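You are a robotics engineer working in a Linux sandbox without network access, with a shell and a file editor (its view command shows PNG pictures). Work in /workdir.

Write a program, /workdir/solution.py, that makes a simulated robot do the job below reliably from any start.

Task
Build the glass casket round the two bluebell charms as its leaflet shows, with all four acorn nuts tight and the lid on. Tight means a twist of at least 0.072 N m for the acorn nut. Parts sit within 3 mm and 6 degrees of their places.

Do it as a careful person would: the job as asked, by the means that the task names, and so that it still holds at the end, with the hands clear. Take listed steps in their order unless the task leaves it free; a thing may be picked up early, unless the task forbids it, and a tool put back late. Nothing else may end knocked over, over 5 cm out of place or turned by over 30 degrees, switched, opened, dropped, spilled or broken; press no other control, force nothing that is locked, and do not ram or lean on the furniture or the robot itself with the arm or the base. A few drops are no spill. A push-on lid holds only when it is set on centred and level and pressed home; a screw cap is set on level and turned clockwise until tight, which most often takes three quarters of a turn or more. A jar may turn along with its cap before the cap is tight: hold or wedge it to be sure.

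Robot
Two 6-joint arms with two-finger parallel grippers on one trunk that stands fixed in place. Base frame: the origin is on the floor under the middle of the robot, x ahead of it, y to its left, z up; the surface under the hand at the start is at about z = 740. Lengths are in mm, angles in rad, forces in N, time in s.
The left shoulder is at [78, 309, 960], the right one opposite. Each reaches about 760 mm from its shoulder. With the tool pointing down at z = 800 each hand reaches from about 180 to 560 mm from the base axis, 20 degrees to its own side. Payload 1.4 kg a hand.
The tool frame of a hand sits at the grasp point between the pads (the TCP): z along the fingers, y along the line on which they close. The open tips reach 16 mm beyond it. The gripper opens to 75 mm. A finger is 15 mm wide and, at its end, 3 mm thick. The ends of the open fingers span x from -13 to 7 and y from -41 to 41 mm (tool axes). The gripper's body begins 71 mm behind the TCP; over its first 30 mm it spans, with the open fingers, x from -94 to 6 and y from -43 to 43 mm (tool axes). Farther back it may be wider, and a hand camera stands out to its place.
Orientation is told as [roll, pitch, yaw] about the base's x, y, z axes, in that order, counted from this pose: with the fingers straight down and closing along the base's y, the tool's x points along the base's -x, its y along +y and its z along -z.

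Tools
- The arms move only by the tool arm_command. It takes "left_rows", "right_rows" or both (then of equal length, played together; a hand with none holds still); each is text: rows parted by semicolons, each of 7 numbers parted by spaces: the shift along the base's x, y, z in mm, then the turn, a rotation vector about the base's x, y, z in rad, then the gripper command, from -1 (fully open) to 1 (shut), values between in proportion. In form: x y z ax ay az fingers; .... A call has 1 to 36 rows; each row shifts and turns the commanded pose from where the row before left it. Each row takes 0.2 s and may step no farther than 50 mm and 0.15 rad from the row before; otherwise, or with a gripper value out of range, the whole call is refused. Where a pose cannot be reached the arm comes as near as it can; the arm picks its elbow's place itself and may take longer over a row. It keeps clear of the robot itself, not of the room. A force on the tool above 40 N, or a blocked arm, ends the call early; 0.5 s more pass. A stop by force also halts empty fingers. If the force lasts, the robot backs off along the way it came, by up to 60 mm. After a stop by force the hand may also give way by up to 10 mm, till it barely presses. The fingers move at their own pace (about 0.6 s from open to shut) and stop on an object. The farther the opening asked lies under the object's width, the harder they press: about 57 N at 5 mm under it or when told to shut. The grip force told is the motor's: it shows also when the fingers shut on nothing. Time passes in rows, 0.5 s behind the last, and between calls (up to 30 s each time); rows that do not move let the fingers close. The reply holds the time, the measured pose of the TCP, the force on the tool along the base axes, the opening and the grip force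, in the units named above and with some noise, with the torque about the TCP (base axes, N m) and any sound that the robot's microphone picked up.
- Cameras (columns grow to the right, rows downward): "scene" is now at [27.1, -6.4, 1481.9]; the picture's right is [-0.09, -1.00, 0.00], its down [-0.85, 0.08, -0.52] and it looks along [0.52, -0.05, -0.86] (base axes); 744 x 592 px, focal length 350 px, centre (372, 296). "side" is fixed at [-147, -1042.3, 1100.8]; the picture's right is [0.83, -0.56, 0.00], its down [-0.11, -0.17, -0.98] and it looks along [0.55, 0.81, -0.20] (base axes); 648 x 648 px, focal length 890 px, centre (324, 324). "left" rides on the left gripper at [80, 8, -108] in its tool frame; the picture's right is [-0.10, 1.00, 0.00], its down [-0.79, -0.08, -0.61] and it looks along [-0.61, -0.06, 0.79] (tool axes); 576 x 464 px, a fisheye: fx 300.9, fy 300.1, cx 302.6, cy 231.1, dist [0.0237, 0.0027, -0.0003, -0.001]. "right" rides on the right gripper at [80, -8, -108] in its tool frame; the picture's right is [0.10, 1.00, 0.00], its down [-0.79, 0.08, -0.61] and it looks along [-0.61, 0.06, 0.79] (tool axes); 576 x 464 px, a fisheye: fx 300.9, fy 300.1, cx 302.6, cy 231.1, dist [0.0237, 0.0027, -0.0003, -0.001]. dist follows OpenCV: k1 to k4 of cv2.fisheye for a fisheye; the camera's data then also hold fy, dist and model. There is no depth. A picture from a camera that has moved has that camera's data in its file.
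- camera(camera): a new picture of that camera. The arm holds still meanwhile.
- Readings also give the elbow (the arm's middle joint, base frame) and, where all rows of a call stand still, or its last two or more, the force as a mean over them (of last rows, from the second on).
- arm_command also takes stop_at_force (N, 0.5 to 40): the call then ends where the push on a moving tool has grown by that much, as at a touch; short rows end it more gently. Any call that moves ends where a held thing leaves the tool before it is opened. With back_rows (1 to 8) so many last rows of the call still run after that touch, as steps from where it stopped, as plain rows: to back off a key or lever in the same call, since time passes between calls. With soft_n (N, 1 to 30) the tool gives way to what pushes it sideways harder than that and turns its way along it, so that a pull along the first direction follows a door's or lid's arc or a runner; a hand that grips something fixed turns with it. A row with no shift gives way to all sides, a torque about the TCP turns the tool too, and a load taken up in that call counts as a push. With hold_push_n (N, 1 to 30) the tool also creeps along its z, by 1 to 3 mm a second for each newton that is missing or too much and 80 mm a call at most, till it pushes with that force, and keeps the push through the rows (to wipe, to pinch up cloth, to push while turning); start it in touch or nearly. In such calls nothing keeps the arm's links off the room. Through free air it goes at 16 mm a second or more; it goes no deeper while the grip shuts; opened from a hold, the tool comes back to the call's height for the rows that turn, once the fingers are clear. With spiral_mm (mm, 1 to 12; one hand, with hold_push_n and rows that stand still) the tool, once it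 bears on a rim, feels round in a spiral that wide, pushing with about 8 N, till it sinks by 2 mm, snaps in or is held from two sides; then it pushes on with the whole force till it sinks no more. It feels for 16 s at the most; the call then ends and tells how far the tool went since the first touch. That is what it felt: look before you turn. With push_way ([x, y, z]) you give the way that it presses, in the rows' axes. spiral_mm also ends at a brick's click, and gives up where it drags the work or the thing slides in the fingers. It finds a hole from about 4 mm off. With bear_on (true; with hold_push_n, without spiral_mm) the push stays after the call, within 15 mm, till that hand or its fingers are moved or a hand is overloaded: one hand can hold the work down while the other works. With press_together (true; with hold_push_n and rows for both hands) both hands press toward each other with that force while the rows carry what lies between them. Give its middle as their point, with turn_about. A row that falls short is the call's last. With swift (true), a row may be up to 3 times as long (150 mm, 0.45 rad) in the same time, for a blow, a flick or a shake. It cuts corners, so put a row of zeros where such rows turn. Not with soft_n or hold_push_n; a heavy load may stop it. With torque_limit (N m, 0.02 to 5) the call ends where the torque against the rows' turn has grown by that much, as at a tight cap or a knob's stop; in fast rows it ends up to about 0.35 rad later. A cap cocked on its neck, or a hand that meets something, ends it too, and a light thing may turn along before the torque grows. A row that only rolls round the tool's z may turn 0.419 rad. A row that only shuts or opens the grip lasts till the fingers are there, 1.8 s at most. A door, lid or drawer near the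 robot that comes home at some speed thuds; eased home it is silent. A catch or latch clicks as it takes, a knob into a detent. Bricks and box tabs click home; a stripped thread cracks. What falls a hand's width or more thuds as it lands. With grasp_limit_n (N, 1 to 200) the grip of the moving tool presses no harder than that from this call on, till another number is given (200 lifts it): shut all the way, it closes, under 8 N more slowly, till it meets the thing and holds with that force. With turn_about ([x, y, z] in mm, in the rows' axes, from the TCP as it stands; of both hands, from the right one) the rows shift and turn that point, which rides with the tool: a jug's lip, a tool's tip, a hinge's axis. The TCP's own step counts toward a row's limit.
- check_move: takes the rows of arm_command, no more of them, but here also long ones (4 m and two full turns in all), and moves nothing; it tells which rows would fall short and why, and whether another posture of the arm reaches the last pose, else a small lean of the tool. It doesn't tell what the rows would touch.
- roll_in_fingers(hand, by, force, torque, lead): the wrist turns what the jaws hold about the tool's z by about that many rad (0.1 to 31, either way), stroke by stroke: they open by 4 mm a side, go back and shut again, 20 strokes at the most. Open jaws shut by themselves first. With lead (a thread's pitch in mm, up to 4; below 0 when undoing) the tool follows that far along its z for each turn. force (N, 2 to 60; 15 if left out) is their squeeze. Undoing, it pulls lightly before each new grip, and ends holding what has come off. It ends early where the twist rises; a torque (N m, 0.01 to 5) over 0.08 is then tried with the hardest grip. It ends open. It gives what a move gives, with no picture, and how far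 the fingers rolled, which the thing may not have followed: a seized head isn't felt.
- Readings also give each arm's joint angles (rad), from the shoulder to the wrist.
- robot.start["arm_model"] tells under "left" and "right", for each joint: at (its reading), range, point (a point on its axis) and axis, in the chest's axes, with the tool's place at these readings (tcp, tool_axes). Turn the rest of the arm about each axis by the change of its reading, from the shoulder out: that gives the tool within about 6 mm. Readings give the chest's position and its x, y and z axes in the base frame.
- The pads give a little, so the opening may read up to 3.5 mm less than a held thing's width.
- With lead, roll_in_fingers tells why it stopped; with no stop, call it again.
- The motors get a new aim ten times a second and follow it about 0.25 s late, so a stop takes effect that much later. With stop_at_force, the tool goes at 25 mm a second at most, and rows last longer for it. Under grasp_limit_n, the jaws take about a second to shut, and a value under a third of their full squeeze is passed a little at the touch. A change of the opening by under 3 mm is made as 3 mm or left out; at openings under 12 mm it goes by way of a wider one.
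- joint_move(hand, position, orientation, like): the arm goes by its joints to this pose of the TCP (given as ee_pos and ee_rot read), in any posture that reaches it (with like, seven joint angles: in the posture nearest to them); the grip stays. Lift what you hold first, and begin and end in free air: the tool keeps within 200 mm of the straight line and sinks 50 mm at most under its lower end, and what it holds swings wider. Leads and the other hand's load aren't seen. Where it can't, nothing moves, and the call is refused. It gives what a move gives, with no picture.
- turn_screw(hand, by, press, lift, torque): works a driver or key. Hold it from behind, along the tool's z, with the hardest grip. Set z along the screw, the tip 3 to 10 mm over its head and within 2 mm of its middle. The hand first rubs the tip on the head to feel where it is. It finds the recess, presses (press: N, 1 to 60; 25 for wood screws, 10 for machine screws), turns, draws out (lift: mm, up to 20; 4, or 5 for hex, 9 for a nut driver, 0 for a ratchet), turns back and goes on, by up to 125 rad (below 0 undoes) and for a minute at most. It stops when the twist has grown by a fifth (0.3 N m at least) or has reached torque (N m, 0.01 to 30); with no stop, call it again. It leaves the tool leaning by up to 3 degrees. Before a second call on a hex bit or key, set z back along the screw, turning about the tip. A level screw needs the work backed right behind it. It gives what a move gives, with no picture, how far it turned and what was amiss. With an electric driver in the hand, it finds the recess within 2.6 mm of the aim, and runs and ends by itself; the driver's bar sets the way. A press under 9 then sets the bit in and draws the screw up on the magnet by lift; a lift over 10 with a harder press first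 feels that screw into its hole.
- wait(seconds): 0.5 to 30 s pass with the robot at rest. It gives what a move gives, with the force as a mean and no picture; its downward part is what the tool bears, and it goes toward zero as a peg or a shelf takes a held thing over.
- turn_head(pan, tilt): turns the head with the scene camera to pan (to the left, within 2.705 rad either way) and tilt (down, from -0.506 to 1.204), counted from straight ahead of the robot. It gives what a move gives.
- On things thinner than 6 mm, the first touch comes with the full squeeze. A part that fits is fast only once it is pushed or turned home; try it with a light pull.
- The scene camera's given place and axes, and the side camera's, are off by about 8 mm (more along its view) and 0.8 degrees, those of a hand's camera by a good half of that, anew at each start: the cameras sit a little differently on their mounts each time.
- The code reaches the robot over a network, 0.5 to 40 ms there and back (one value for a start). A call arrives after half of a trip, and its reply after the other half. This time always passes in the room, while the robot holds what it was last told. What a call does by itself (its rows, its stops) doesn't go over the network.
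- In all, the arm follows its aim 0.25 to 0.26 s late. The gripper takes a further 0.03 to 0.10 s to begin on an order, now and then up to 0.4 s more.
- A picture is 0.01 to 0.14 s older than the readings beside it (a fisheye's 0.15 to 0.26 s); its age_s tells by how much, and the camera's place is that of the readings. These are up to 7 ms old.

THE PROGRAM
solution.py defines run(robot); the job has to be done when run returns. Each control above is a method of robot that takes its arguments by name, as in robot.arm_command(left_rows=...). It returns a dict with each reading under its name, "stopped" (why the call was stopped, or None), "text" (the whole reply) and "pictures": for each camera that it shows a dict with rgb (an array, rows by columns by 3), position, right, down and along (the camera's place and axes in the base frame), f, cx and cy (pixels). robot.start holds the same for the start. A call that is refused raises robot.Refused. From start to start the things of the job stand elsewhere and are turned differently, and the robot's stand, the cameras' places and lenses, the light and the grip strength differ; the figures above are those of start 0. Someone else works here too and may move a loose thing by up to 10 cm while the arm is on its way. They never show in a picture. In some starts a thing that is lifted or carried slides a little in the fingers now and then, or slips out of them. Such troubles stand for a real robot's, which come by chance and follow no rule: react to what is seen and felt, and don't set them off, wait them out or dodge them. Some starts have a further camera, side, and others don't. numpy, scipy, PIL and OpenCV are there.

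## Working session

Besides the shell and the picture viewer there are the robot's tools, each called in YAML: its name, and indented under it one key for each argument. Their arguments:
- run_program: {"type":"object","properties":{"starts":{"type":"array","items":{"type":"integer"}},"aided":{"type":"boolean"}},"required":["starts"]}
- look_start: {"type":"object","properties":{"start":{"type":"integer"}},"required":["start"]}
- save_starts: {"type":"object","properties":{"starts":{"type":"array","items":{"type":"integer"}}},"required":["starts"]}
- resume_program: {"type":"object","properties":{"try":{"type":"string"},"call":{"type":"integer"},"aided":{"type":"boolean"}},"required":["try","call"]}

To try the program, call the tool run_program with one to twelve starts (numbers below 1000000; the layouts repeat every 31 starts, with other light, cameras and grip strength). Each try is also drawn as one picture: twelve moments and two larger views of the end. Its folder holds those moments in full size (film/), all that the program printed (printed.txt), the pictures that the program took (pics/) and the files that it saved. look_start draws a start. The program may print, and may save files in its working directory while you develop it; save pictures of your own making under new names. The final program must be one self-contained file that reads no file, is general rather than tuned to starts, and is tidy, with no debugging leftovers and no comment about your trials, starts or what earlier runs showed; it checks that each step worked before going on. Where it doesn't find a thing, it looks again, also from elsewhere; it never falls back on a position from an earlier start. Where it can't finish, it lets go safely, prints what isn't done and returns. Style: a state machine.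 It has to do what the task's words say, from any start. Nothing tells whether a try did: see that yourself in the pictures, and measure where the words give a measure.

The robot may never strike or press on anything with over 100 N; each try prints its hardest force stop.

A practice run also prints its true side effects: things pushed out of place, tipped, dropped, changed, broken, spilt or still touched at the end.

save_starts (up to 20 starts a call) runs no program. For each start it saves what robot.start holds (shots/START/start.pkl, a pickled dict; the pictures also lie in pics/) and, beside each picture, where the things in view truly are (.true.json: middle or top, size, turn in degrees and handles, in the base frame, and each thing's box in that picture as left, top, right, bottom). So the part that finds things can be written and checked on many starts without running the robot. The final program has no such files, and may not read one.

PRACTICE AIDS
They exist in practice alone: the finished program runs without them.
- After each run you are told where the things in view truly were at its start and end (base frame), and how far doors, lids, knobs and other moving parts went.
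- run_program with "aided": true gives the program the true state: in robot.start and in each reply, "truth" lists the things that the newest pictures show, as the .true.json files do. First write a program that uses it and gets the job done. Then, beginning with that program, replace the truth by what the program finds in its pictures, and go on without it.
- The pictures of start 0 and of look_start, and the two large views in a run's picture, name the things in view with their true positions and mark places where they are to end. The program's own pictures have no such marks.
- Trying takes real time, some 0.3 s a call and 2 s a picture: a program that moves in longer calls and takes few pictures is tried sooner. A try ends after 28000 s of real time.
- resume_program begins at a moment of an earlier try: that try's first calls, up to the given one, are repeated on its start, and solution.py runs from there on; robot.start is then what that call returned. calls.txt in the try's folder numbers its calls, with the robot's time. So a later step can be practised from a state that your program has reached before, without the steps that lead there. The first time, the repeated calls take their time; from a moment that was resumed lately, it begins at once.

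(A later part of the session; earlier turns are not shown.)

```bash
cd /workdir; cat src/k_builder.py
```

```text
# ---------------------------------------------------------------- the job

CUSHION_SEATS = [flat(0, 0, FLOOR, turn) for turn in HALVES]
SLOTS = {"long pane": [flat(0, y, FLOOR, 0) for y in (37, -37)], "short pane": [flat(x, 0, FLOOR, np.pi / 2) for x in (57, -57)]}
RIM_SEATS = [flat(0, 0, POST_TOP, turn) for turn in HALVES]
LID_SEATS = [flat(0, 0, POST_TOP - 2, turn) for turn in HALVES]
BAIL_TIP, PANE_FACE = 35.2, 35.5
FOOTPRINT = np.array(patch(65, 45, 4, 16))
SITE_MARKS = np.c_[np.vstack([STUDS, (0, 37), (0, -37), (57, 0), (-57, 0)]), np.zeros(8)]
# How far from its seat a part may be seen: mm across, mm up, degrees of tilt and of turn. A pane's seat is felt rather than seen.
BOUNDS = {"cushion": (1.8, 1.5, 2, 2.5), "charm": (2, 1.6, 3.5, 4), "long pane": (4, 8, 6, 6), "short pane": (4, 8, 6, 6),
          "rim": (6, 3, 2.5, 5), "lid": (2, 1.8, 2, 2.5)}
SETBACKS_IN_A_ROW, SETBACKS_IN_ALL, IDLE_STEPS = 10, 45, 130


class Builder(Fastener):
    """The states. Each does one piece of the job, checks it, and names the state that follows."""

    def __init__(self, robot):
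        super().__init__(robot)
        self.nuts, self.tight = {}, set()
        self.lost, self.interrupted = [], None
        self.usual_cost, self.bad_sites = np.inf, []
        self.progress = self.setbacks = self.recent_setbacks = self.idle_steps = self.comebacks = 0

    def step(self, state):
        self.attempt = None
        try:
            following = getattr(self, state)()
        except Exception as trouble:
            print("%s: %s" % (state, trouble))
            say(*[] if isinstance(trouble, Trouble) else [print(traceback.format_exc()[-900:])])
            self.note_setback(state, trouble)
            following = "recover"
        self.idle_steps += 1
        progress = sum(thing.seated for thing in self.scene.things) + len(self.tight)
        if progress > self.progress:
            self.progress, self.recent_setbacks, self.idle_steps = progress, 0, 0
        if following is None or state == "give_up":
            return None
        if self.recent_setbacks > SETBACKS_IN_A_ROW or self.setbacks > SETBACKS_IN_ALL or self.idle_steps > IDLE_STEPS:
            return "give_up"
        return "bring_back" if following in ("fit_charms", "fit_panes", "fit_nuts", "tighten_nuts") and self.astray() else following

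    def note_setback(self, state, trouble):
        self.setbacks, self.recent_setbacks = self.setbacks + 1, self.recent_setbacks + 1
        if isinstance(trouble, Lost) and trouble.thing not in self.lost:
            self.lost.append(trouble.thing)
        if isinstance(trouble, Astray):
            self.bad_sites.append(self.base.pose)
        if self.attempt is not None:
            thing, chosen = self.attempt
            thing.failures.append((chosen.arm, chosen.grip))
        if state != "recover":
            self.interrupted = state

    def unseated(self, *kinds):
        return [thing for thing in self.scene.all(*kinds) if not thing.seated]

    def survey(self):
        self.take_stock()
        self.calibrate_arms()
        return "find_parts"

    def find_parts(self):
        if self.missing():
            self.search_table((self.scene.all("nut board") + [self.base])[0].place)
        return "place_base"

    def site_cost(self, T):
        """What speaks against a pose of the casket: each stud needs an upright hand, and both arms must get at it."""
        points = apply(T, SITE_MARKS)[:, :2]
        studs = np.min([norm(points[:4] - shoulder(side)[:2], axis=1) for side in (1, -1)], axis=0)
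        if studs.max() > 490:
            return np.inf
        pane_arm, rim_arm = (self.nearest_arm(self.scene.one(kind).place) for kind in ("rack", "rim"))
        slots = norm(points[4:] - shoulder(pane_arm.side)[:2], axis=1)
        over = np.r_[studs - 415, (studs - 460) * 3, (slots - 450) * 0.6, (rim_arm.distance(T[:3, 3]) - 470) * 0.6, (290 - points[:4, 0]) * 1.5]
        edge = self.scene.inside(apply(T, np.c_[CORNERS * (65, 45), np.zeros(4)])).min()
        # The arms get in each other's way unless the casket stands across the robot's midline.
        ahead, aside, askew = T[0, 3], abs(T[1, 3]), wrap(heading(T) - np.pi / 2, np.pi) / DEG
        crossing = (aside / 25) ** 2 + (askew / 12) ** 2 + max(aside + 1.1 * (ahead - 370) - 100, 0) ** 2 / 10
        tried = sum(norm((T - bad)[:2, 3]) < 25 and abs(wrap(heading(T) - heading(bad), np.pi)) < 0.2 for bad in self.bad_sites)
        return (np.maximum(over, 0) ** 2).sum() / 150 + crossing + max(20 - edge, 0) / 2 + max(6 - edge, 0) ** 2 + 30 * tried

    def sites(self):
        """Poses for the casket with their costs, the best first. None is turned from its present pose by over a quarter."""
        now = heading(self.base.pose)
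        poses = [flat(x, y, TABLE, now + wrap(yaw - now, np.pi))
                 for x, y, yaw in itertools.product(range(280, 471, 10), range(-160, 161, 10), np.arange(12) * np.pi / 12)]
        return sorted(((T, self.site_cost(T)) for T in poses), key=lambda site: site[1])

    def choose_site(self):
        loose, rack = self.unseated("cushion", "lid", *SMALL), self.scene.one("rack")
        chosen, least = None, np.inf
        for T, cost in self.sites():
            if cost >= least:
                break
            points = apply(T, FOOTPRINT)
            room = self.scene.clearance(points, [self.base, *self.base.parts, *loose], table=False)
            if room > 4:
                cost += max(25 - room, 0) / 3 + max(60 - rack.distance(points).min(), 0) / 6
                cost += sum(4 for thing in loose if thing.distance(points).min() < 20)
                chosen, least = (T, cost) if cost < least else (chosen, least)
        if chosen is None:
            raise Trouble("no room to build the casket")
        say('site', show(chosen), least)
        return Thing("base", chosen)

    def place_base(self):
        self.site = self.site or self.choose_site()
        miss = between(self.base.pose, self.site.pose)
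        if norm(miss[:2]) < 10 and abs(wrap(miss[5], np.pi)) < 0.12:
            self.site, self.usual_cost = None, self.site_cost(self.base.pose)
            return "fit_cushion"
        points = apply(self.site.pose, FOOTPRINT)
        in_the_way = [thing for thing in self.unseated("cushion", "lid", *SMALL) if self.carrier(thing) is None and thing.distance(points).min() < 20]
        if in_the_way:
            self.put_aside(in_the_way[0])
            return "place_base"
        chosen = plan(self, self.base, [(self.site.pose @ pose(rz(turn)), 0) for turn in HALVES])
        if chosen is None:
            self.free(self.base)
            return "place_base"
        self.shift_to(self.base, chosen)
        self.look_again(chosen.arm, self.base)
        return "place_base"

    def astray(self):
        """Whether the casket has been moved to a much worse place, and is in a state to be carried or slid."""
        movable = not self.unseated("rim") or not any(part.kind in PANES for part in self.base.parts)
        return movable and self.comebacks < 4 and len(self.tight) < 4 and self.site_cost(self.base.pose) > self.usual_cost + 8

    def bring_back(self):
        self.comebacks += 1
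        if self.unseated("rim"):
            return "place_base"
        loose, now = self.unseated("lid", "nut"), self.site_cost(self.base.pose)
        sites = [(T, cost + min(self.slide_cost(self.base, T), self.slide_cost(self.base, T, loose) + 6))
                 for T, cost in self.sites()[:250] if cost < now - 3]
        chosen = plan(self, self.base, sites, casket_grips())
        if chosen is None:
            self.usual_cost = now
            return "fit_nuts"
        self.site = Thing("base", chosen.target)
        for thing in loose:
            if self.slide_cost(self.base, chosen.target, set(self.scene.things) - {thing}) == np.inf:
                self.put_aside(thing)
        self.site = None
        self.drag(self.base, chosen)
        self.usual_cost = max(self.usual_cost, self.site_cost(chosen.target))
        return "fit_nuts"

    def seat_of(self, chosen):
        return inv(self.base.pose) @ chosen.target

    def leave(self, arm, seat, opening):
        """Lets go of a part in the casket, and looks at it."""
        thing = arm.held
        self.base.parts[thing] = thing.seat = seat
        thing.doubtful = True
        release(arm, opening, 50)
        self.base.put(self.base.pose)
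        self.judge(arm, thing)

    def judge(self, arm, thing):
        """A part counts as seated if it is seen within its bounds, which widen a little with each miss."""
        thing.seated = False
        found = self.inspect(arm, thing)
        thing.doubtful = False
        miss, misses = between(thing.seat, found), min(thing.misses, 2)
        offsets = np.array([norm(miss[:2]), miss[2], norm(miss[3:5]) / DEG, abs(miss[5]) / DEG])
        thing.seated = (offsets < np.array(BOUNDS[thing.kind]) * (1 + 0.2 * misses)).all()
        if thing.kind == "charm":
            thing.seated &= abs(apply(found, (BAIL_TIP, 0, 0))[1]) < PANE_FACE + 0.5 + 0.3 * misses
        if not thing.seated or thing.kind in ("cushion", "charm"):
            self.base.parts[thing] = found
            self.base.put(self.base.pose)
        if not thing.seated:
            thing.misses += 1
            raise Trouble("the %s is not in its place" % thing.kind)

    def check_parts(self):
        """After a setback, looks at the parts in the casket that have not been seen to sit well since."""
        for thing in [part for part in self.base.parts if part.doubtful]:
            arm = self.nearest_arm(thing.place)
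            arm.grip = -1.0
            arm.travel(arm.viewpoint(thing.middle, 0.65, distance=70))
            self.judge(arm, thing)
        return "fit_cushion"

    def fit_cushion(self):
        for cushion in self.unseated("cushion"):
            chosen = self.plan_for(cushion, CUSHION_SEATS)
            seat, arm = self.seat_of(chosen), self.fetch(cushion, chosen)
            self.line_up(arm, seat, 3.5, 0.6)
            self.leave(arm, seat, 66)
        return "fit_charms"

    def charm_seats(self):
        """The free recesses. Both bails point the same way across the casket, and keep clear of the panes."""
        cushion, seats = self.base.parts[self.scene.one("cushion")], []
        for x, y, _ in apply(cushion, [(RECESS, 0, 0), (-RECESS, 0, 0)]):
            seats += [flat(x, np.clip(-0.7 * way, y - 0.45, y + 0.45), FLOOR + RECESS_FLOOR, way * np.pi / 2)
                      for way in (1, -1) if way * cushion[1, 3] < 0.6]
        for taken in (self.base.parts[charm] for charm in self.scene.all("charm") if charm.seated):
            seats = [seat for seat in seats if seat[0, 3] * taken[0, 3] < 0 < seat[1, 0] * taken[1, 0]]
        return seats

    def fit_charms(self):
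        charms = self.unseated("charm")
        if not charms:
            return "fit_panes"
        charm = min(charms, key=lambda charm: (norm((charm.place - self.base.place)[:2]) > 60, pick_cost(self, charm)))
        chosen = self.plan_for(charm, self.charm_seats())
        seat, arm = self.seat_of(chosen), self.fetch(charm, chosen)
        self.line_up(arm, seat, 3.8, 0.6)
        self.leave(arm, seat, 40)
        return "fit_charms"

    def free_slots(self, kind):
        taken = [self.base.parts[pane][:3, 3] for pane in self.scene.all(kind) if pane.seated]
        return [slot for slot in SLOTS[kind] if all(norm(slot[:3, 3] - place) > 5 for place in taken)]

    def faces_bails(self, slot):
        return any(slot[1, 3] * seat[1, 0] > 30 for part, seat in self.base.parts.items() if part.kind == "charm")

    def fit_panes(self):
        """The pane next to the bails goes in first, before anything can jolt a charm into its way."""
        rack, panes = self.scene.one("rack"), self.unseated(*SLOTS)
        if not panes:
            return "return_rack"
        plans = [(plan(self, pane, [(self.base.pose @ slot @ pose(rz(turn)), 0) for turn in HALVES], end_cost=seating_cost), pane, slot)
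                 for pane in [pane for pane in panes if pane in self.base.parts] or panes for slot in self.free_slots(pane.kind)]
        chosen, pane, _ = min(plans, key=lambda entry: np.inf if entry[0] is None else entry[0].cost - 15 * self.faces_bails(entry[2]))
        if chosen is None or chosen.cost > 30 and pane in rack.parts:
            sliding = self.plan_rack() if pane in rack.parts else None
            if sliding is not None or chosen is None:
                self.drag(rack, sliding)
                return "fit_panes"
        seat, arm = self.seat_of(chosen), self.fetch(pane, chosen)
        self.insert(arm, seat, POST_TOP - FLOOR, 0.5)
        self.leave(arm, seat, 12)
        return "fit_panes"

    def return_rack(self):
        if self.rack_home is None:
            return "gather_nuts"
        away = between(self.rack_home, self.scene.one("rack").pose)
        chosen = self.plan_rack_home() if norm(away[:2]) > 38 or abs(away[5]) > 22 * DEG else None
        if chosen is None:
            return "gather_nuts"
        self.drag(self.scene.one("rack"), chosen)
        return "return_rack"

    def gather_nuts(self):
        """Brings far nuts near while the rim is still there to rake with."""
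        for nut in self.unseated("nut") if self.unseated("rim") else ():
            if pick_cost(self, nut) > 12:
                if not nut.studied:
                    self.study(nut)
                chosen = self.uprighting(nut, self.arms) or plan(self, nut, self.resting_poses(nut))
                if chosen is None or chosen.cost > 40 + 30 * self.recent_setbacks:
                    self.free(nut)
                else:
                    self.shift_to(nut, chosen)
                    self.study(nut)
                return "gather_nuts"
        return "fit_rim"

    def fit_rim(self):
        for rim in self.unseated("rim"):
            chosen = self.plan_for(rim, RIM_SEATS)
            seat, arm = self.seat_of(chosen), self.fetch(rim, chosen)
            self.insert(arm, seat, STUD_TOP - POST_TOP, 0.6)
            self.leave(arm, seat, 24)
        return "fit_nuts"

    def fit_nuts(self):
        for k, nut in self.nuts.items():
            if nut not in self.tight:
                self.run_down(nut, STUDS[k])
        free = [k for k in range(4) if k not in self.nuts]
        if not free:
            return "tighten_nuts"
        k, nut = min(itertools.product(free, self.unseated("nut")),
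                     key=lambda pair: self.stud_arm(STUDS[pair[0]]).distance(pair[1].middle))
        self.start_nut(self.fetch(nut, self.plan_nut(nut, STUDS[k])), STUDS[k])
        self.nuts[k], nut.seated = nut, True
        return "fit_nuts"

    def tighten_nuts(self):
        for k in (0, 2, 1, 3):
            if self.nuts[k] not in self.tight:
                self.tighten(self.nuts[k], STUDS[k])
                self.tight.add(self.nuts[k])
        return "fit_lid"

    def fit_lid(self):
        for lid in self.unseated("lid"):
            chosen = self.plan_for(lid, LID_SEATS)
            seat, arm = self.seat_of(chosen), self.fetch(lid, chosen)
            self.insert(arm, seat, 6, 0.6, 22)
            self.leave(arm, seat, 34)
        return "finish"

    def finish(self):
        for arm in self.arms:
            arm.grip = -1.0
            arm.park()
        return None

    def clear_hands(self):
        for arm in self.arms:
            if arm.busy or arm.room(arm.pose) < 10:
                if arm.held is None and arm.gap > 3:
                    arm.open_to(max(arm.gap, 26))
                arm.rise(40)
            arm.busy = False
        for arm in self.arms:
            if arm.held is not None:
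                arm.returns += 1
                if arm.returns < 3:
                    self.put_back(arm)
                else:
                    self.lost.append(arm.held)
                    self.let_go(arm)

    def forget(self, thing):
        """Takes a charm or nut out of the scene, to be sought anew."""
        self.scene.things.remove(thing)
        self.forgotten.append(thing)
        self.base.parts.pop(thing, None)
        self.nuts = {k: nut for k, nut in self.nuts.items() if nut is not thing}

    def find_pane(self, pane):
        """Looks whether a pane has dropped into one of the casket's slots or back into its groove."""
        rack = self.scene.one("rack")
        for holder, seats in ((self.base, SLOTS[pane.kind]), (rack, [rack.parts.get(pane, pane.groove)])):
            holder.parts.pop(pane, None)
            for seat in seats:
                if all(norm((seat - other)[:3, 3]) > 5 for other in holder.parts.values()):
                    T = holder.pose @ seat
                    view = self.look_at(T[:3, 3] + 25 * UP, wrap(heading(T) + np.pi / 2 - self.nearest_arm(T[:3, 3]).azimuth(T[:3, 3]), np.pi), 70)
                    sight(self, view, holder)
                    fit = best(refine([view], pane.shape, holder.pose @ seat @ shift(x), (6, 0.5, 0.5, 0.05, 0.005, 0.005), axes=T[:3, :3])
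                               for x in (range(-18, 19, 6) if holder is rack else [0]))
                    say('   pane', holder.kind, fit.score, dif(T, fit.pose))
                    if fit.score > 0.4:
                        holder.parts[pane] = inv(holder.pose) @ fit.pose
                        return holder.put(holder.pose)
        raise Lost(pane, "is not found")

    def recover(self):
        """Gets the hands free and clear, and finds again what was lost."""
        self.clear_hands()
        near = self.base.place
        while self.lost:
            thing = self.lost[-1]
            if thing.kind in SMALL and thing in self.scene.things:
                self.forget(thing)
                near = thing.middle
            elif thing.kind in PANES:
                self.find_pane(thing)
            elif thing.kind in LARGE:
                self.base.parts.pop(thing, None)
                self.find_again(thing)
            self.lost.pop()
        if self.interrupted != "survey" and self.missing():
            self.search_table(near, self.interrupted != "find_parts")
        if self.interrupted == "fit_panes" and any(map(self.faces_bails, self.free_slots("long pane"))):
            for charm in self.scene.all("charm"):
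                charm.doubtful, charm.misses = charm.seated or charm.doubtful, 2
        return self.interrupted if self.interrupted in ("survey", "find_parts", "place_base", "finish") else "check_parts"

    def give_up(self):
        lacking = [thing.kind for thing in self.unseated("cushion", "charm", *SLOTS, "rim", "nut", "lid")] + self.missing()
        print("Not done. Not in place: %s. Nuts tight: %d of 4." % (", ".join(lacking) or "nothing", len(self.tight)))
        for _ in range(4):
            with contextlib.suppress(Trouble):
                self.clear_hands()
                return self.finish()


def run(robot):
    builder, state = Builder(robot), "survey"
    while state is not None:
        state = builder.step(state)
```

```bash
cd /workdir; cat src/d_arm.py; cat src/c_shapes.py | sed -n 120,200p
```

```text
# ---------------------------------------------------------------- one arm

# An arm's errors: joint zeros, give under gravity and play (shoulder turn, two wrist joints); the tool's seat; the arm's stand.
JOINTS, SEAT, STAND = slice(0, 13), slice(13, 19), slice(19, 25)
ERROR_UNITS = np.r_[[DEG] * 13, np.repeat([1, DEG, 1, DEG], 3)]
ERROR_SPREAD = ERROR_UNITS * np.r_[0.5, 0.3, 0.4, 2.5, 2, 2, 0.03, 0.06, 0.15, 0.25, 0.04, 0.05, 0.06,
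                                   0.5, 0.5, 0.5, 0.15, 0.15, 0.15, 1.2, 1.2, 0.8, 0.2, 0.35, 0.05]
PLAY = 0.15 * DEG


def typical_errors(side):
    return ERROR_UNITS * np.r_[0, 0.4, 0.4, 0, 0, 0, 0.06, 0.04, 0.48, 0.34, -0.12, 0.05, 0.14,
                               -0.25, 0, -0.15, 0.18, -0.3, 0, 0, 0, 0.7, 0.2 * side, -0.78, 0]


def error_basis(side, q, slack):
    """Matrix that turns the error parameters into link angles minus motor angles."""
    torque = gravity_torques(side, q)
    basis = np.c_[np.eye(6), np.diag(torque - (0, 10, 4.8, 0, 0, 0))[:, 1:5], np.zeros((6, 3))]
    basis[0, 10] = slack
    basis[3, 11], basis[4, 12] = np.tanh(torque[3:5] / 0.04)
    return basis


class Arm:
    """Moves a hand to true poses. `aim` is the commanded pose in the motors' own reckoning."""

    def __init__(self, rig, name):
        self.rig, self.name, self.side = rig, name, 1 if name == "left" else -1
        self.errors = typical_errors(self.side)
        # The readings give the right place in the middle of the arm's range, whatever the joints' zeros.
        self.middle = np.array([400.0, 300 * self.side, 950])
        _, points, axes = chain(self.side, inverse(self.side, hand_pose(self.middle, 0))[0])
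        self.trim = np.cross(axes, points - self.middle).T
        self.mount = nominal_mount(self.side)
        self.q, self.slack, self.grip = None, 0.0, -1.0
        self.note(rig.robot.start)
        self.aim, self.aim_known, self.rows_played = self.reading, False, 0

    def note(self, reply):
        roll, pitch, yaw = reply[self.name + "_ee_rot"]
        self.reading = pose(rz(yaw) @ ry(pitch) @ rx(roll) @ DOWN, reply[self.name + "_ee_pos"])
        q = inverse(self.side, self.reading)[0]
        if self.q is not None:
            self.slack = np.clip(self.slack + (q[0] - self.q[0]) / PLAY, -1, 1)
        self.q, self.gap = q, reply[self.name + "_finger_gap"]
        self.force = np.array(reply[self.name + "_force"])

    @property
    def stand(self):
        return shift(*(self.middle + self.trim @ self.errors[:6])) @ twist(self.errors[STAND]) @ shift(*-self.middle)

    def links(self, q, slack=0.0):
        return q + error_basis(self.side, q, slack) @ self.errors[JOINTS]

    def true(self, q, slack=0.0):
        return self.stand @ forward(self.side, self.links(q, slack)) @ twist(self.errors[SEAT])

    def solve(self, T):
        """The links' angles at a true pose, and the reach that is left."""
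        return inverse(self.side, inv(self.stand) @ T)

    @property
    def pose(self):
        return self.true(self.q, self.slack)

    def motors(self, T):
        links = self.solve(T @ inv(twist(self.errors[SEAT])))[0]
        q = links - self.errors[:6]
        return q + links - self.links(q)

    def spare(self, T):
        """Reach to spare at a pose, in mm; it is negative, too, near the end of a joint's range."""
        links, reach = self.solve(T)
        q = links - self.errors[:6]
        room = min((q - JOINT_LOW).min(), (JOINT_HIGH - q).min()) - 0.06
        extension = norm(FOREARM) * np.cos(q[2] - np.arctan2(FOREARM[2], FOREARM[0]))
        motor_reach = UPPER_ARM + norm(FOREARM) - np.sqrt(UPPER_ARM ** 2 + FOREARM @ FOREARM + 2 * UPPER_ARM * extension)
        return min(reach, motor_reach, 1000 * room)

    def azimuth(self, p):
        d = np.asarray(p)[:2] - shoulder(self.side)[:2]
        return np.arctan2(d[1], d[0])

    def distance(self, p):
        return norm(np.asarray(p)[:2] - shoulder(self.side)[:2])

    def rows(self, aims, hold):
        steps = [between(a, b) for a, b in zip([self.aim] + aims, aims)] + [np.zeros(6)] * hold
        return [" ".join("%.5f" % v for v in (*step, self.grip)) for step in steps]

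    def send(self, aims, hold=2, **options):
        """Plays a row for each aim. Returns why the robot stopped early, or None."""
        rows = self.rows(aims, hold)
        self.aim, self.rows_played = ([self.aim] + aims)[-1], self.rows_played + len(aims)
        for i in range(0, len(rows), 36):
            reply = self.rig.call("arm_command", **{self.name + "_rows": ";".join(rows[i:i + 36])}, **options)
            if reply["stopped"]:
                break
        if reply["stopped"]:
            self.lose_aim()
        return reply["stopped"]

    def lose_aim(self):
        self.aim, self.aim_known = self.reading, False

    def regain_aim(self):
        """In free air, sets the commanded pose to a known one: it is lost at a stop, and drifts a little with each row."""
        if self.aim_known and self.rows_played < 150:
            return
        aim = self.aim if self.aim_known else self.reading
        R = aim[:3, :3] @ DOWN
        angles = [np.arctan2(R[2, 1], R[2, 2]), -np.arcsin(R[2, 0]), np.arctan2(R[1, 0], R[0, 0])]
        try:
            self.rig.call("joint_move", hand=self.name, position=aim[:3, 3].tolist(),
                          orientation=[float(a) for a in angles], like=np.insert(self.q, 2, 0).tolist())
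            self.aim, self.aim_known = aim, True
        except self.rig.robot.Refused:
            self.aim = aim
        self.rows_played = 0

    def swing_aims(self, goals, pace):
        aims, q0 = [], inverse(self.side, self.aim)[0]
        for goal in goals:
            q1 = self.motors(goal)
            way = [forward(self.side, q0 + (q1 - q0) * u) for u in np.linspace(0, 1, 7)]
            steps = np.array([between(a, b) for a, b in zip(way, way[1:])]) * 6
            length = max(norm(steps[:, :3], axis=1).max(), norm(steps[:, 3:], axis=1).max() * 290)
            aims += [forward(self.side, q0 + (q1 - q0) * u) for u in eased(length, pace)]
            q0 = q1
        return aims

    def swing(self, goals, pace=36.0, hold=2):
        """Goes through the poses by the joints."""
        stopped = self.send(self.swing_aims(goals, pace), hold)
        lag = between(self.aim, self.reading)
        if norm(lag[:3]) > 11 or norm(lag[3:]) > 2.5 * DEG:
            self.lose_aim()
        return stopped

    def barred(self, goals):
        """Whether the robot would stop a swing short, to keep its arms apart."""
        aims = self.swing_aims(goals, 36)
        rows = self.rows(aims[::-1 - len(aims) // 36][::-1], 0)
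        return bool(rows) and "would meet" in self.rig.robot.check_move(**{self.name + "_rows": ";".join(rows)})["text"]

    def glide(self, goal, pace=12.0, hold=2, start=None, **options):
        """Moves the aim along a straight line by as much as lies between `start` (the hand) and the goal."""
        start = self.pose if start is None else start
        step = between(start, goal)
        first, aims = forward(self.side, self.motors(start)), []
        for u in eased(max(norm(step[:3]), norm(step[3:]) * 200), pace):
            there = forward(self.side, self.motors(moved(start, step * u)))
            aims.append(pose(there[:3, :3] @ first[:3, :3].T @ self.aim[:3, :3],
                             self.aim[:3, 3] + there[:3, 3] - first[:3, 3]))
        return self.send(aims, hold, **options)

    def nudge(self, move, **options):
        return self.glide(shift(*move) @ self.pose, **options)

    def rise(self, height, pace=10.0):
        """Lifts the hand straight up, as far as the arm reaches."""
        goal = shift(z=height) @ self.pose
        while goal[2, 3] > self.pose[2, 3] + 8 and self.spare(goal) < min(0, self.spare(self.pose)):
            goal = shift(z=-3) @ goal
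        for _ in range(3):
            if goal[2, 3] - self.pose[2, 3] < 3:
                break
            self.glide(shift(z=max(self.push, -5) + 5) @ goal, pace, hold=1)

    def settle(self, goal, within=(1.0, 1.0, 2.0), turn=0.6 * DEG, tries=6):
        """Corrects the hand's place until it is within the bounds, unless something holds it back."""
        for _ in range(tries):
            now = self.pose
            miss = goal[:3, 3] - now[:3, 3]
            if (abs(miss) < within).all() and norm(log(goal[:3, :3] @ now[:3, :3].T)) < turn:
                return True
            move, lead = miss * (abs(miss) > 0.5 * np.array(within)), self.aim[:3, 3] - self.reading[:3, 3]
            resisted = move[2] < 0 and self.push > 11 or lead[:2] @ unit(move[:2]) > 13
            if resisted or self.glide(pose(goal[:3, :3], now[:3, 3] + move), hold=1):
                break
        return False

    def open_to(self, gap):
        self.grip = float(np.clip(1 - gap / 37.5, -1, 1))
        self.send([], hold=2)

    @property
    def push(self):
        """How far the aim lies below the hand: some mm in free air, and about 1 more for each newton."""
        return self.reading[2, 3] - self.aim[2, 3]

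    def relax(self, push=0.0):
        if self.aim_known and self.push > push + 1:
            self.send([shift(z=self.push - push) @ self.aim], hold=0)

    def shut(self, force):
        self.grip = 1.0
        for _ in range(3):
            if not self.send([], hold=2, grasp_limit_n=force):
                break
        return self.gap

    def look(self):
        view = View(self.rig.robot.camera(camera=self.name)["pictures"][self.name])
        view.arm, view.q, view.slack, view.gap = self, self.q, self.slack, self.gap
        view.pose = self.pose @ self.mount
        for solid in gripper_solids(self.gap):
            view.hide(apply(inv(self.mount), solid))
        if self.gap > 70:
            self.open_view = copy.copy(view)
        return view

    def find_mount(self, views):
        """Finds the camera's true seat from the open fingers in its pictures."""
        shape, nominal = open_gripper_shape(self.side), nominal_mount(self.side)
        spread, bare = (6, 6, 6, 0.01, 0.01, 0.01), [View(view.picture) for view in views]
        for view in bare:
            view.pose = nominal
        guesses = [shift(*nominal[:3, 2] * z) for z in range(-15, 16, 3)]
        seat = best(refine([view], shape, guess, spread, prior=np.eye(4))
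                    for view in bare[:3] for guess in slide(view, shape, guesses, 20)[:3])
        seat = refine(bare, shape, seat.pose, spread, 3, np.eye(4))
        self.mount = inv(seat.pose) @ nominal
        return seat.score


def eased(length, pace):
    """Fractions of a way, in steps no longer than `pace`, with a gentle start and end."""
    count = int(np.ceil(length / pace + 1e-9))
    if count < 3:
        return np.arange(1, count + 1) / count
    steps = np.r_[0.4, np.ones(count), 0.6, 0.25]
    return np.cumsum(steps) / steps.sum()


# ---------------------------------------------------------------- both arms and their calibration

class Rig:
    """The robot. Sightings of parts that rest on the table tell how far its arms are from their readings."""

    def __init__(self, robot):
        self.robot, self.scene = robot, Scene()
        self.arms = [Hand(self, "left"), Hand(self, "right")]
        self.left, self.right = self.arms
        self.anchors, self.levels, self.sightings, self.calibrated = [], [], [], False
        self.covariance = np.diag(np.tile(ERROR_SPREAD, 2) ** 2)

    def call(self, control, **arguments):
        self.reply = getattr(self.robot, control)(**arguments)
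        for arm in self.arms:
            arm.note(self.reply)
        return self.reply

    def other(self, arm):
        return self.arms[arm is self.left]

    def _misfit(self, arm, q, slack, seen, anchor):
        """Where a part was seen relative to its anchor, and how that changes with the parameters."""
        n = len(ERROR_SPREAD)
        tool, (_, points, axes) = arm.true(q, slack), chain(arm.side, arm.links(q, slack))
        T, W = tool @ arm.mount @ seen, flat(*self.anchors[anchor])
        p = T[:3, 3]
        J, i, k = np.zeros((6, 2 * n + 4 * len(self.anchors))), n * self.arms.index(arm), 2 * n + 4 * anchor
        own = J[:, i:i + n]
        axes = axes @ arm.stand[:3, :3].T
        own[:, JOINTS] = np.c_[np.cross(axes, p - apply(arm.stand, points)), axes].T @ error_basis(arm.side, q, slack)
        own[:3, :6] += arm.trim
        for part, frame, pivot in ((SEAT, tool[:3, :3], tool[:3, 3]), (STAND, np.eye(3), arm.middle)):
            own[:, part] = np.block([[frame, np.cross(frame.T, p - pivot).T], [0 * frame, frame]])
        J[0, k] = J[1, k + 1] = J[2, k + 2] = J[5, k + 3] = -1
        return between(W, T), J

    def learn(self, view, fit, level, anchor=None):
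        """Takes in a sighting of a part lying at that level. Returns its anchor: a new one if it has moved."""
        noise = np.linalg.inv(fit.information + np.diag([0.1] * 3 + [1e3] * 3))
        noise = 3 * noise + np.diag([0.45] * 3 + [0.07 * DEG] * 3) ** 2
        sighting = (view.arm, view.q, view.slack, inv(view.pose) @ fit.pose)
        if anchor is not None:
            miss, J = self._misfit(*sighting, anchor)
            if miss @ np.linalg.solve(J @ self.covariance @ J.T + noise, miss) > 90:
                anchor = None
        if anchor is None:
            anchor = len(self.anchors)
            self.anchors.append(np.array([*fit.pose[:2, 3], level, heading(fit.pose)]))
            self.levels.append(level)
        self.sightings.append((*sighting, anchor, np.linalg.inv(noise)))
        self._solve()
        view.pose = view.arm.true(view.q, view.slack) @ view.arm.mount
        fit.pose = view.pose @ sighting[3]
        return anchor

    def _solve(self):
        n = len(ERROR_SPREAD)
        prior = np.r_[np.tile(ERROR_SPREAD, 2), np.tile([300, 300, 0.5, 3], len(self.anchors))] ** -2.0
        for k in range(12):
            distrust = 0.5 if k < 5 and not self.calibrated else 1
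            H, g = np.diag(prior), np.zeros(len(prior))
            g[:2 * n] = prior[:2 * n] * np.concatenate([arm.errors - typical_errors(arm.side) for arm in self.arms])
            g[2 * n + 2::4] = prior[2 * n + 2::4] * (np.array(self.anchors)[:, 2] - self.levels)
            for *sighting, weight in self.sightings:
                miss, J = self._misfit(*sighting)
                used = np.flatnonzero(J.any(0))
                JW = J[:, used].T @ weight / (1 + miss @ weight @ miss / 12) ** distrust
                H[np.ix_(used, used)] += JW @ J[:, used]
                g[used] += JW @ miss
            self.covariance = np.linalg.inv(H)
            step = -self.covariance @ g
            for arm, change in zip(self.arms, step[:2 * n].reshape(2, n)):
                arm.errors += change
            for anchor, change in zip(self.anchors, step[2 * n:].reshape(-1, 4)):
                anchor += change
            if -step @ g < 0.3 and distrust == 1:
                break

# ---------------------------------------------------------------- the gripper (tool frame)

FINGER_INNER = np.array([(5.78, 0.19, 15.71), (-4.23, 0.2, 15.88), (-16.82, 0.22, 2.19), (-49.52, 2.44, -33.7)])
FINGER_OUTER = np.array([(6.71, 2.53, 16.95), (6.77, 7.67, -11.6), (6.85, 15.44, -30.44),
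                         (6.67, 23.58, -49.58), (3.13, 26.12, -64.26)])
CAMERA_AXES = np.array([[-0.0975, -0.7874, -0.6087], [0.9952, -0.0771, -0.0596], [0, -0.6116, 0.7912]])


def nominal_mount(side):
    mirror = np.diag([1, side, 1]) @ CAMERA_AXES @ np.diag([side, 1, 1])
    return pose(rot(log(mirror)), (80, 8 * side, -108))


def open_gripper_shape(side):
    shape = Shape()
    for s in (1, -1):
        inner, outer = ((edge + (0, 37.5, 0)) * (1, s * side, 1) for edge in (FINGER_INNER, FINGER_OUTER))
        for i, count in enumerate((4, 10) if s > 0 else (4, 10, 8)):
            shape.line(inner[i], inner[i + 1], count, 2)
        for i, count in enumerate((12, 8, 8, 4) if s > 0 else (12, 8, 8)):
            shape.line(outer[i], outer[i + 1], count, 2)
    shape.line((7.35, 10 * side, -63.8), (7.35, 26 * side, -63.8), 8, 0)
    shape.line((-0.22, -16 * side, -70.31), (-0.22, 0, -70.31), 8, 0)
    return shape


def gripper_solids(gap):
    """Convex pieces that cover the gripper as its own camera sees it."""
    tip = np.vstack([FINGER_INNER[:3], FINGER_OUTER[:2], (6.8, 0.5, -11.6), (-28, 1, -11.6)])
    root = np.vstack([FINGER_OUTER[1:], tip[-2:], FINGER_INNER[3], (6.8, 3, -72), (-94, 3, -66), (6.8, 26, -72)])
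    fingers = [(piece + (0, gap / 2, 0)) * (1, s, 1) for s in (1, -1) for piece in (tip, root)]
    return fingers + [box_corners((-60, -43, -110), (8, 43, -63))]


def gripper_points():
    """Points on one finger (shut, at y > 0) and on the rest of the hand, for keeping clear of things."""
    finger = []
    for z in (16, 13, 10, 6, 2, -3, -8, -14, -20, -27, -34, -42, -50, -58, -66):
        rear = np.interp(-z, (-16, -2, 34, 50, 62), (-4.5, -17, -50, -72, -94))
        thick = np.interp(-z, (-16, 12, 30, 50, 64), (2.8, 7.7, 15.4, 23.6, 26))
        xs = np.linspace(rear, 6.8, int((6.8 - rear) / 6) + 2)
        finger += [(x, y, z) for x in xs for y in (0.2, thick)]
        finger += [(x, y, z) for x in (rear, 6.8) for y in np.arange(5, thick - 2, 6)]
    body = list(itertools.product(np.linspace(-94, 7, 9), np.linspace(-43, 43, 8), (-71,)))
    body += itertools.product((-94, -44, 7), (-43, 0, 43), (-86, -101))
    body += [(-44 + 33 * np.cos(a), 33 * np.sin(a), z) for a in np.arange(8) * np.pi / 4 for z in (-130, -170, -210)]
    camera = box_corners((-14, -14, -24), (14, 14, 2)) @ CAMERA_AXES.T + (80, 0, -108)
    camera = np.vstack([camera + (0, y, 0) for y in (-8, 8)])
    return np.array(finger), np.vstack([body, camera])


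FINGER_POINTS, BODY_POINTS = gripper_points()
BULK_POINTS = np.vstack([BODY_POINTS, FINGER_POINTS[FINGER_POINTS[:, 2] < -30]])


WRIST_POINTS = np.array(list(itertools.product((60, 100), (-30, 30), (-30, 45))) + list(itertools.product((-40, 40), (-40, 40), (45, 110))))


def placed(side, T, points):
    """Points of the hand at pose T, and those of the wrist's motors behind it."""
    wrist = apply(T, WRIST_TO_TCP)
    across = unit(np.cross(UP, wrist - shoulder(side)))
    outward = unit(np.cross(T[:3, 2], across))
    return np.vstack([apply(T, points), wrist + WRIST_POINTS @ (outward, across, np.cross(outward, across))])


def limb(side, T):
    """Points on the hand at pose T, on the wrist and on the forearm."""
    _, joints, axes = chain(side, inverse(side, T)[0])
    ring = [32 * (np.cos(a) * axes[2] + np.sin(a) * unit(np.cross(axes[2], joints[3] - joints[2]))) for a in np.arange(8) * np.pi / 4]
    forearm = np.linspace(joints[2], joints[3], 8)[:, None] + ring
    return np.vstack([placed(side, T, BULK_POINTS), forearm.reshape(-1, 3)])


def hand_points(gap):
    finger = FINGER_POINTS + (0, gap / 2, 0)
    return np.vstack([finger, finger * (1, -1, 1), BODY_POINTS])
```

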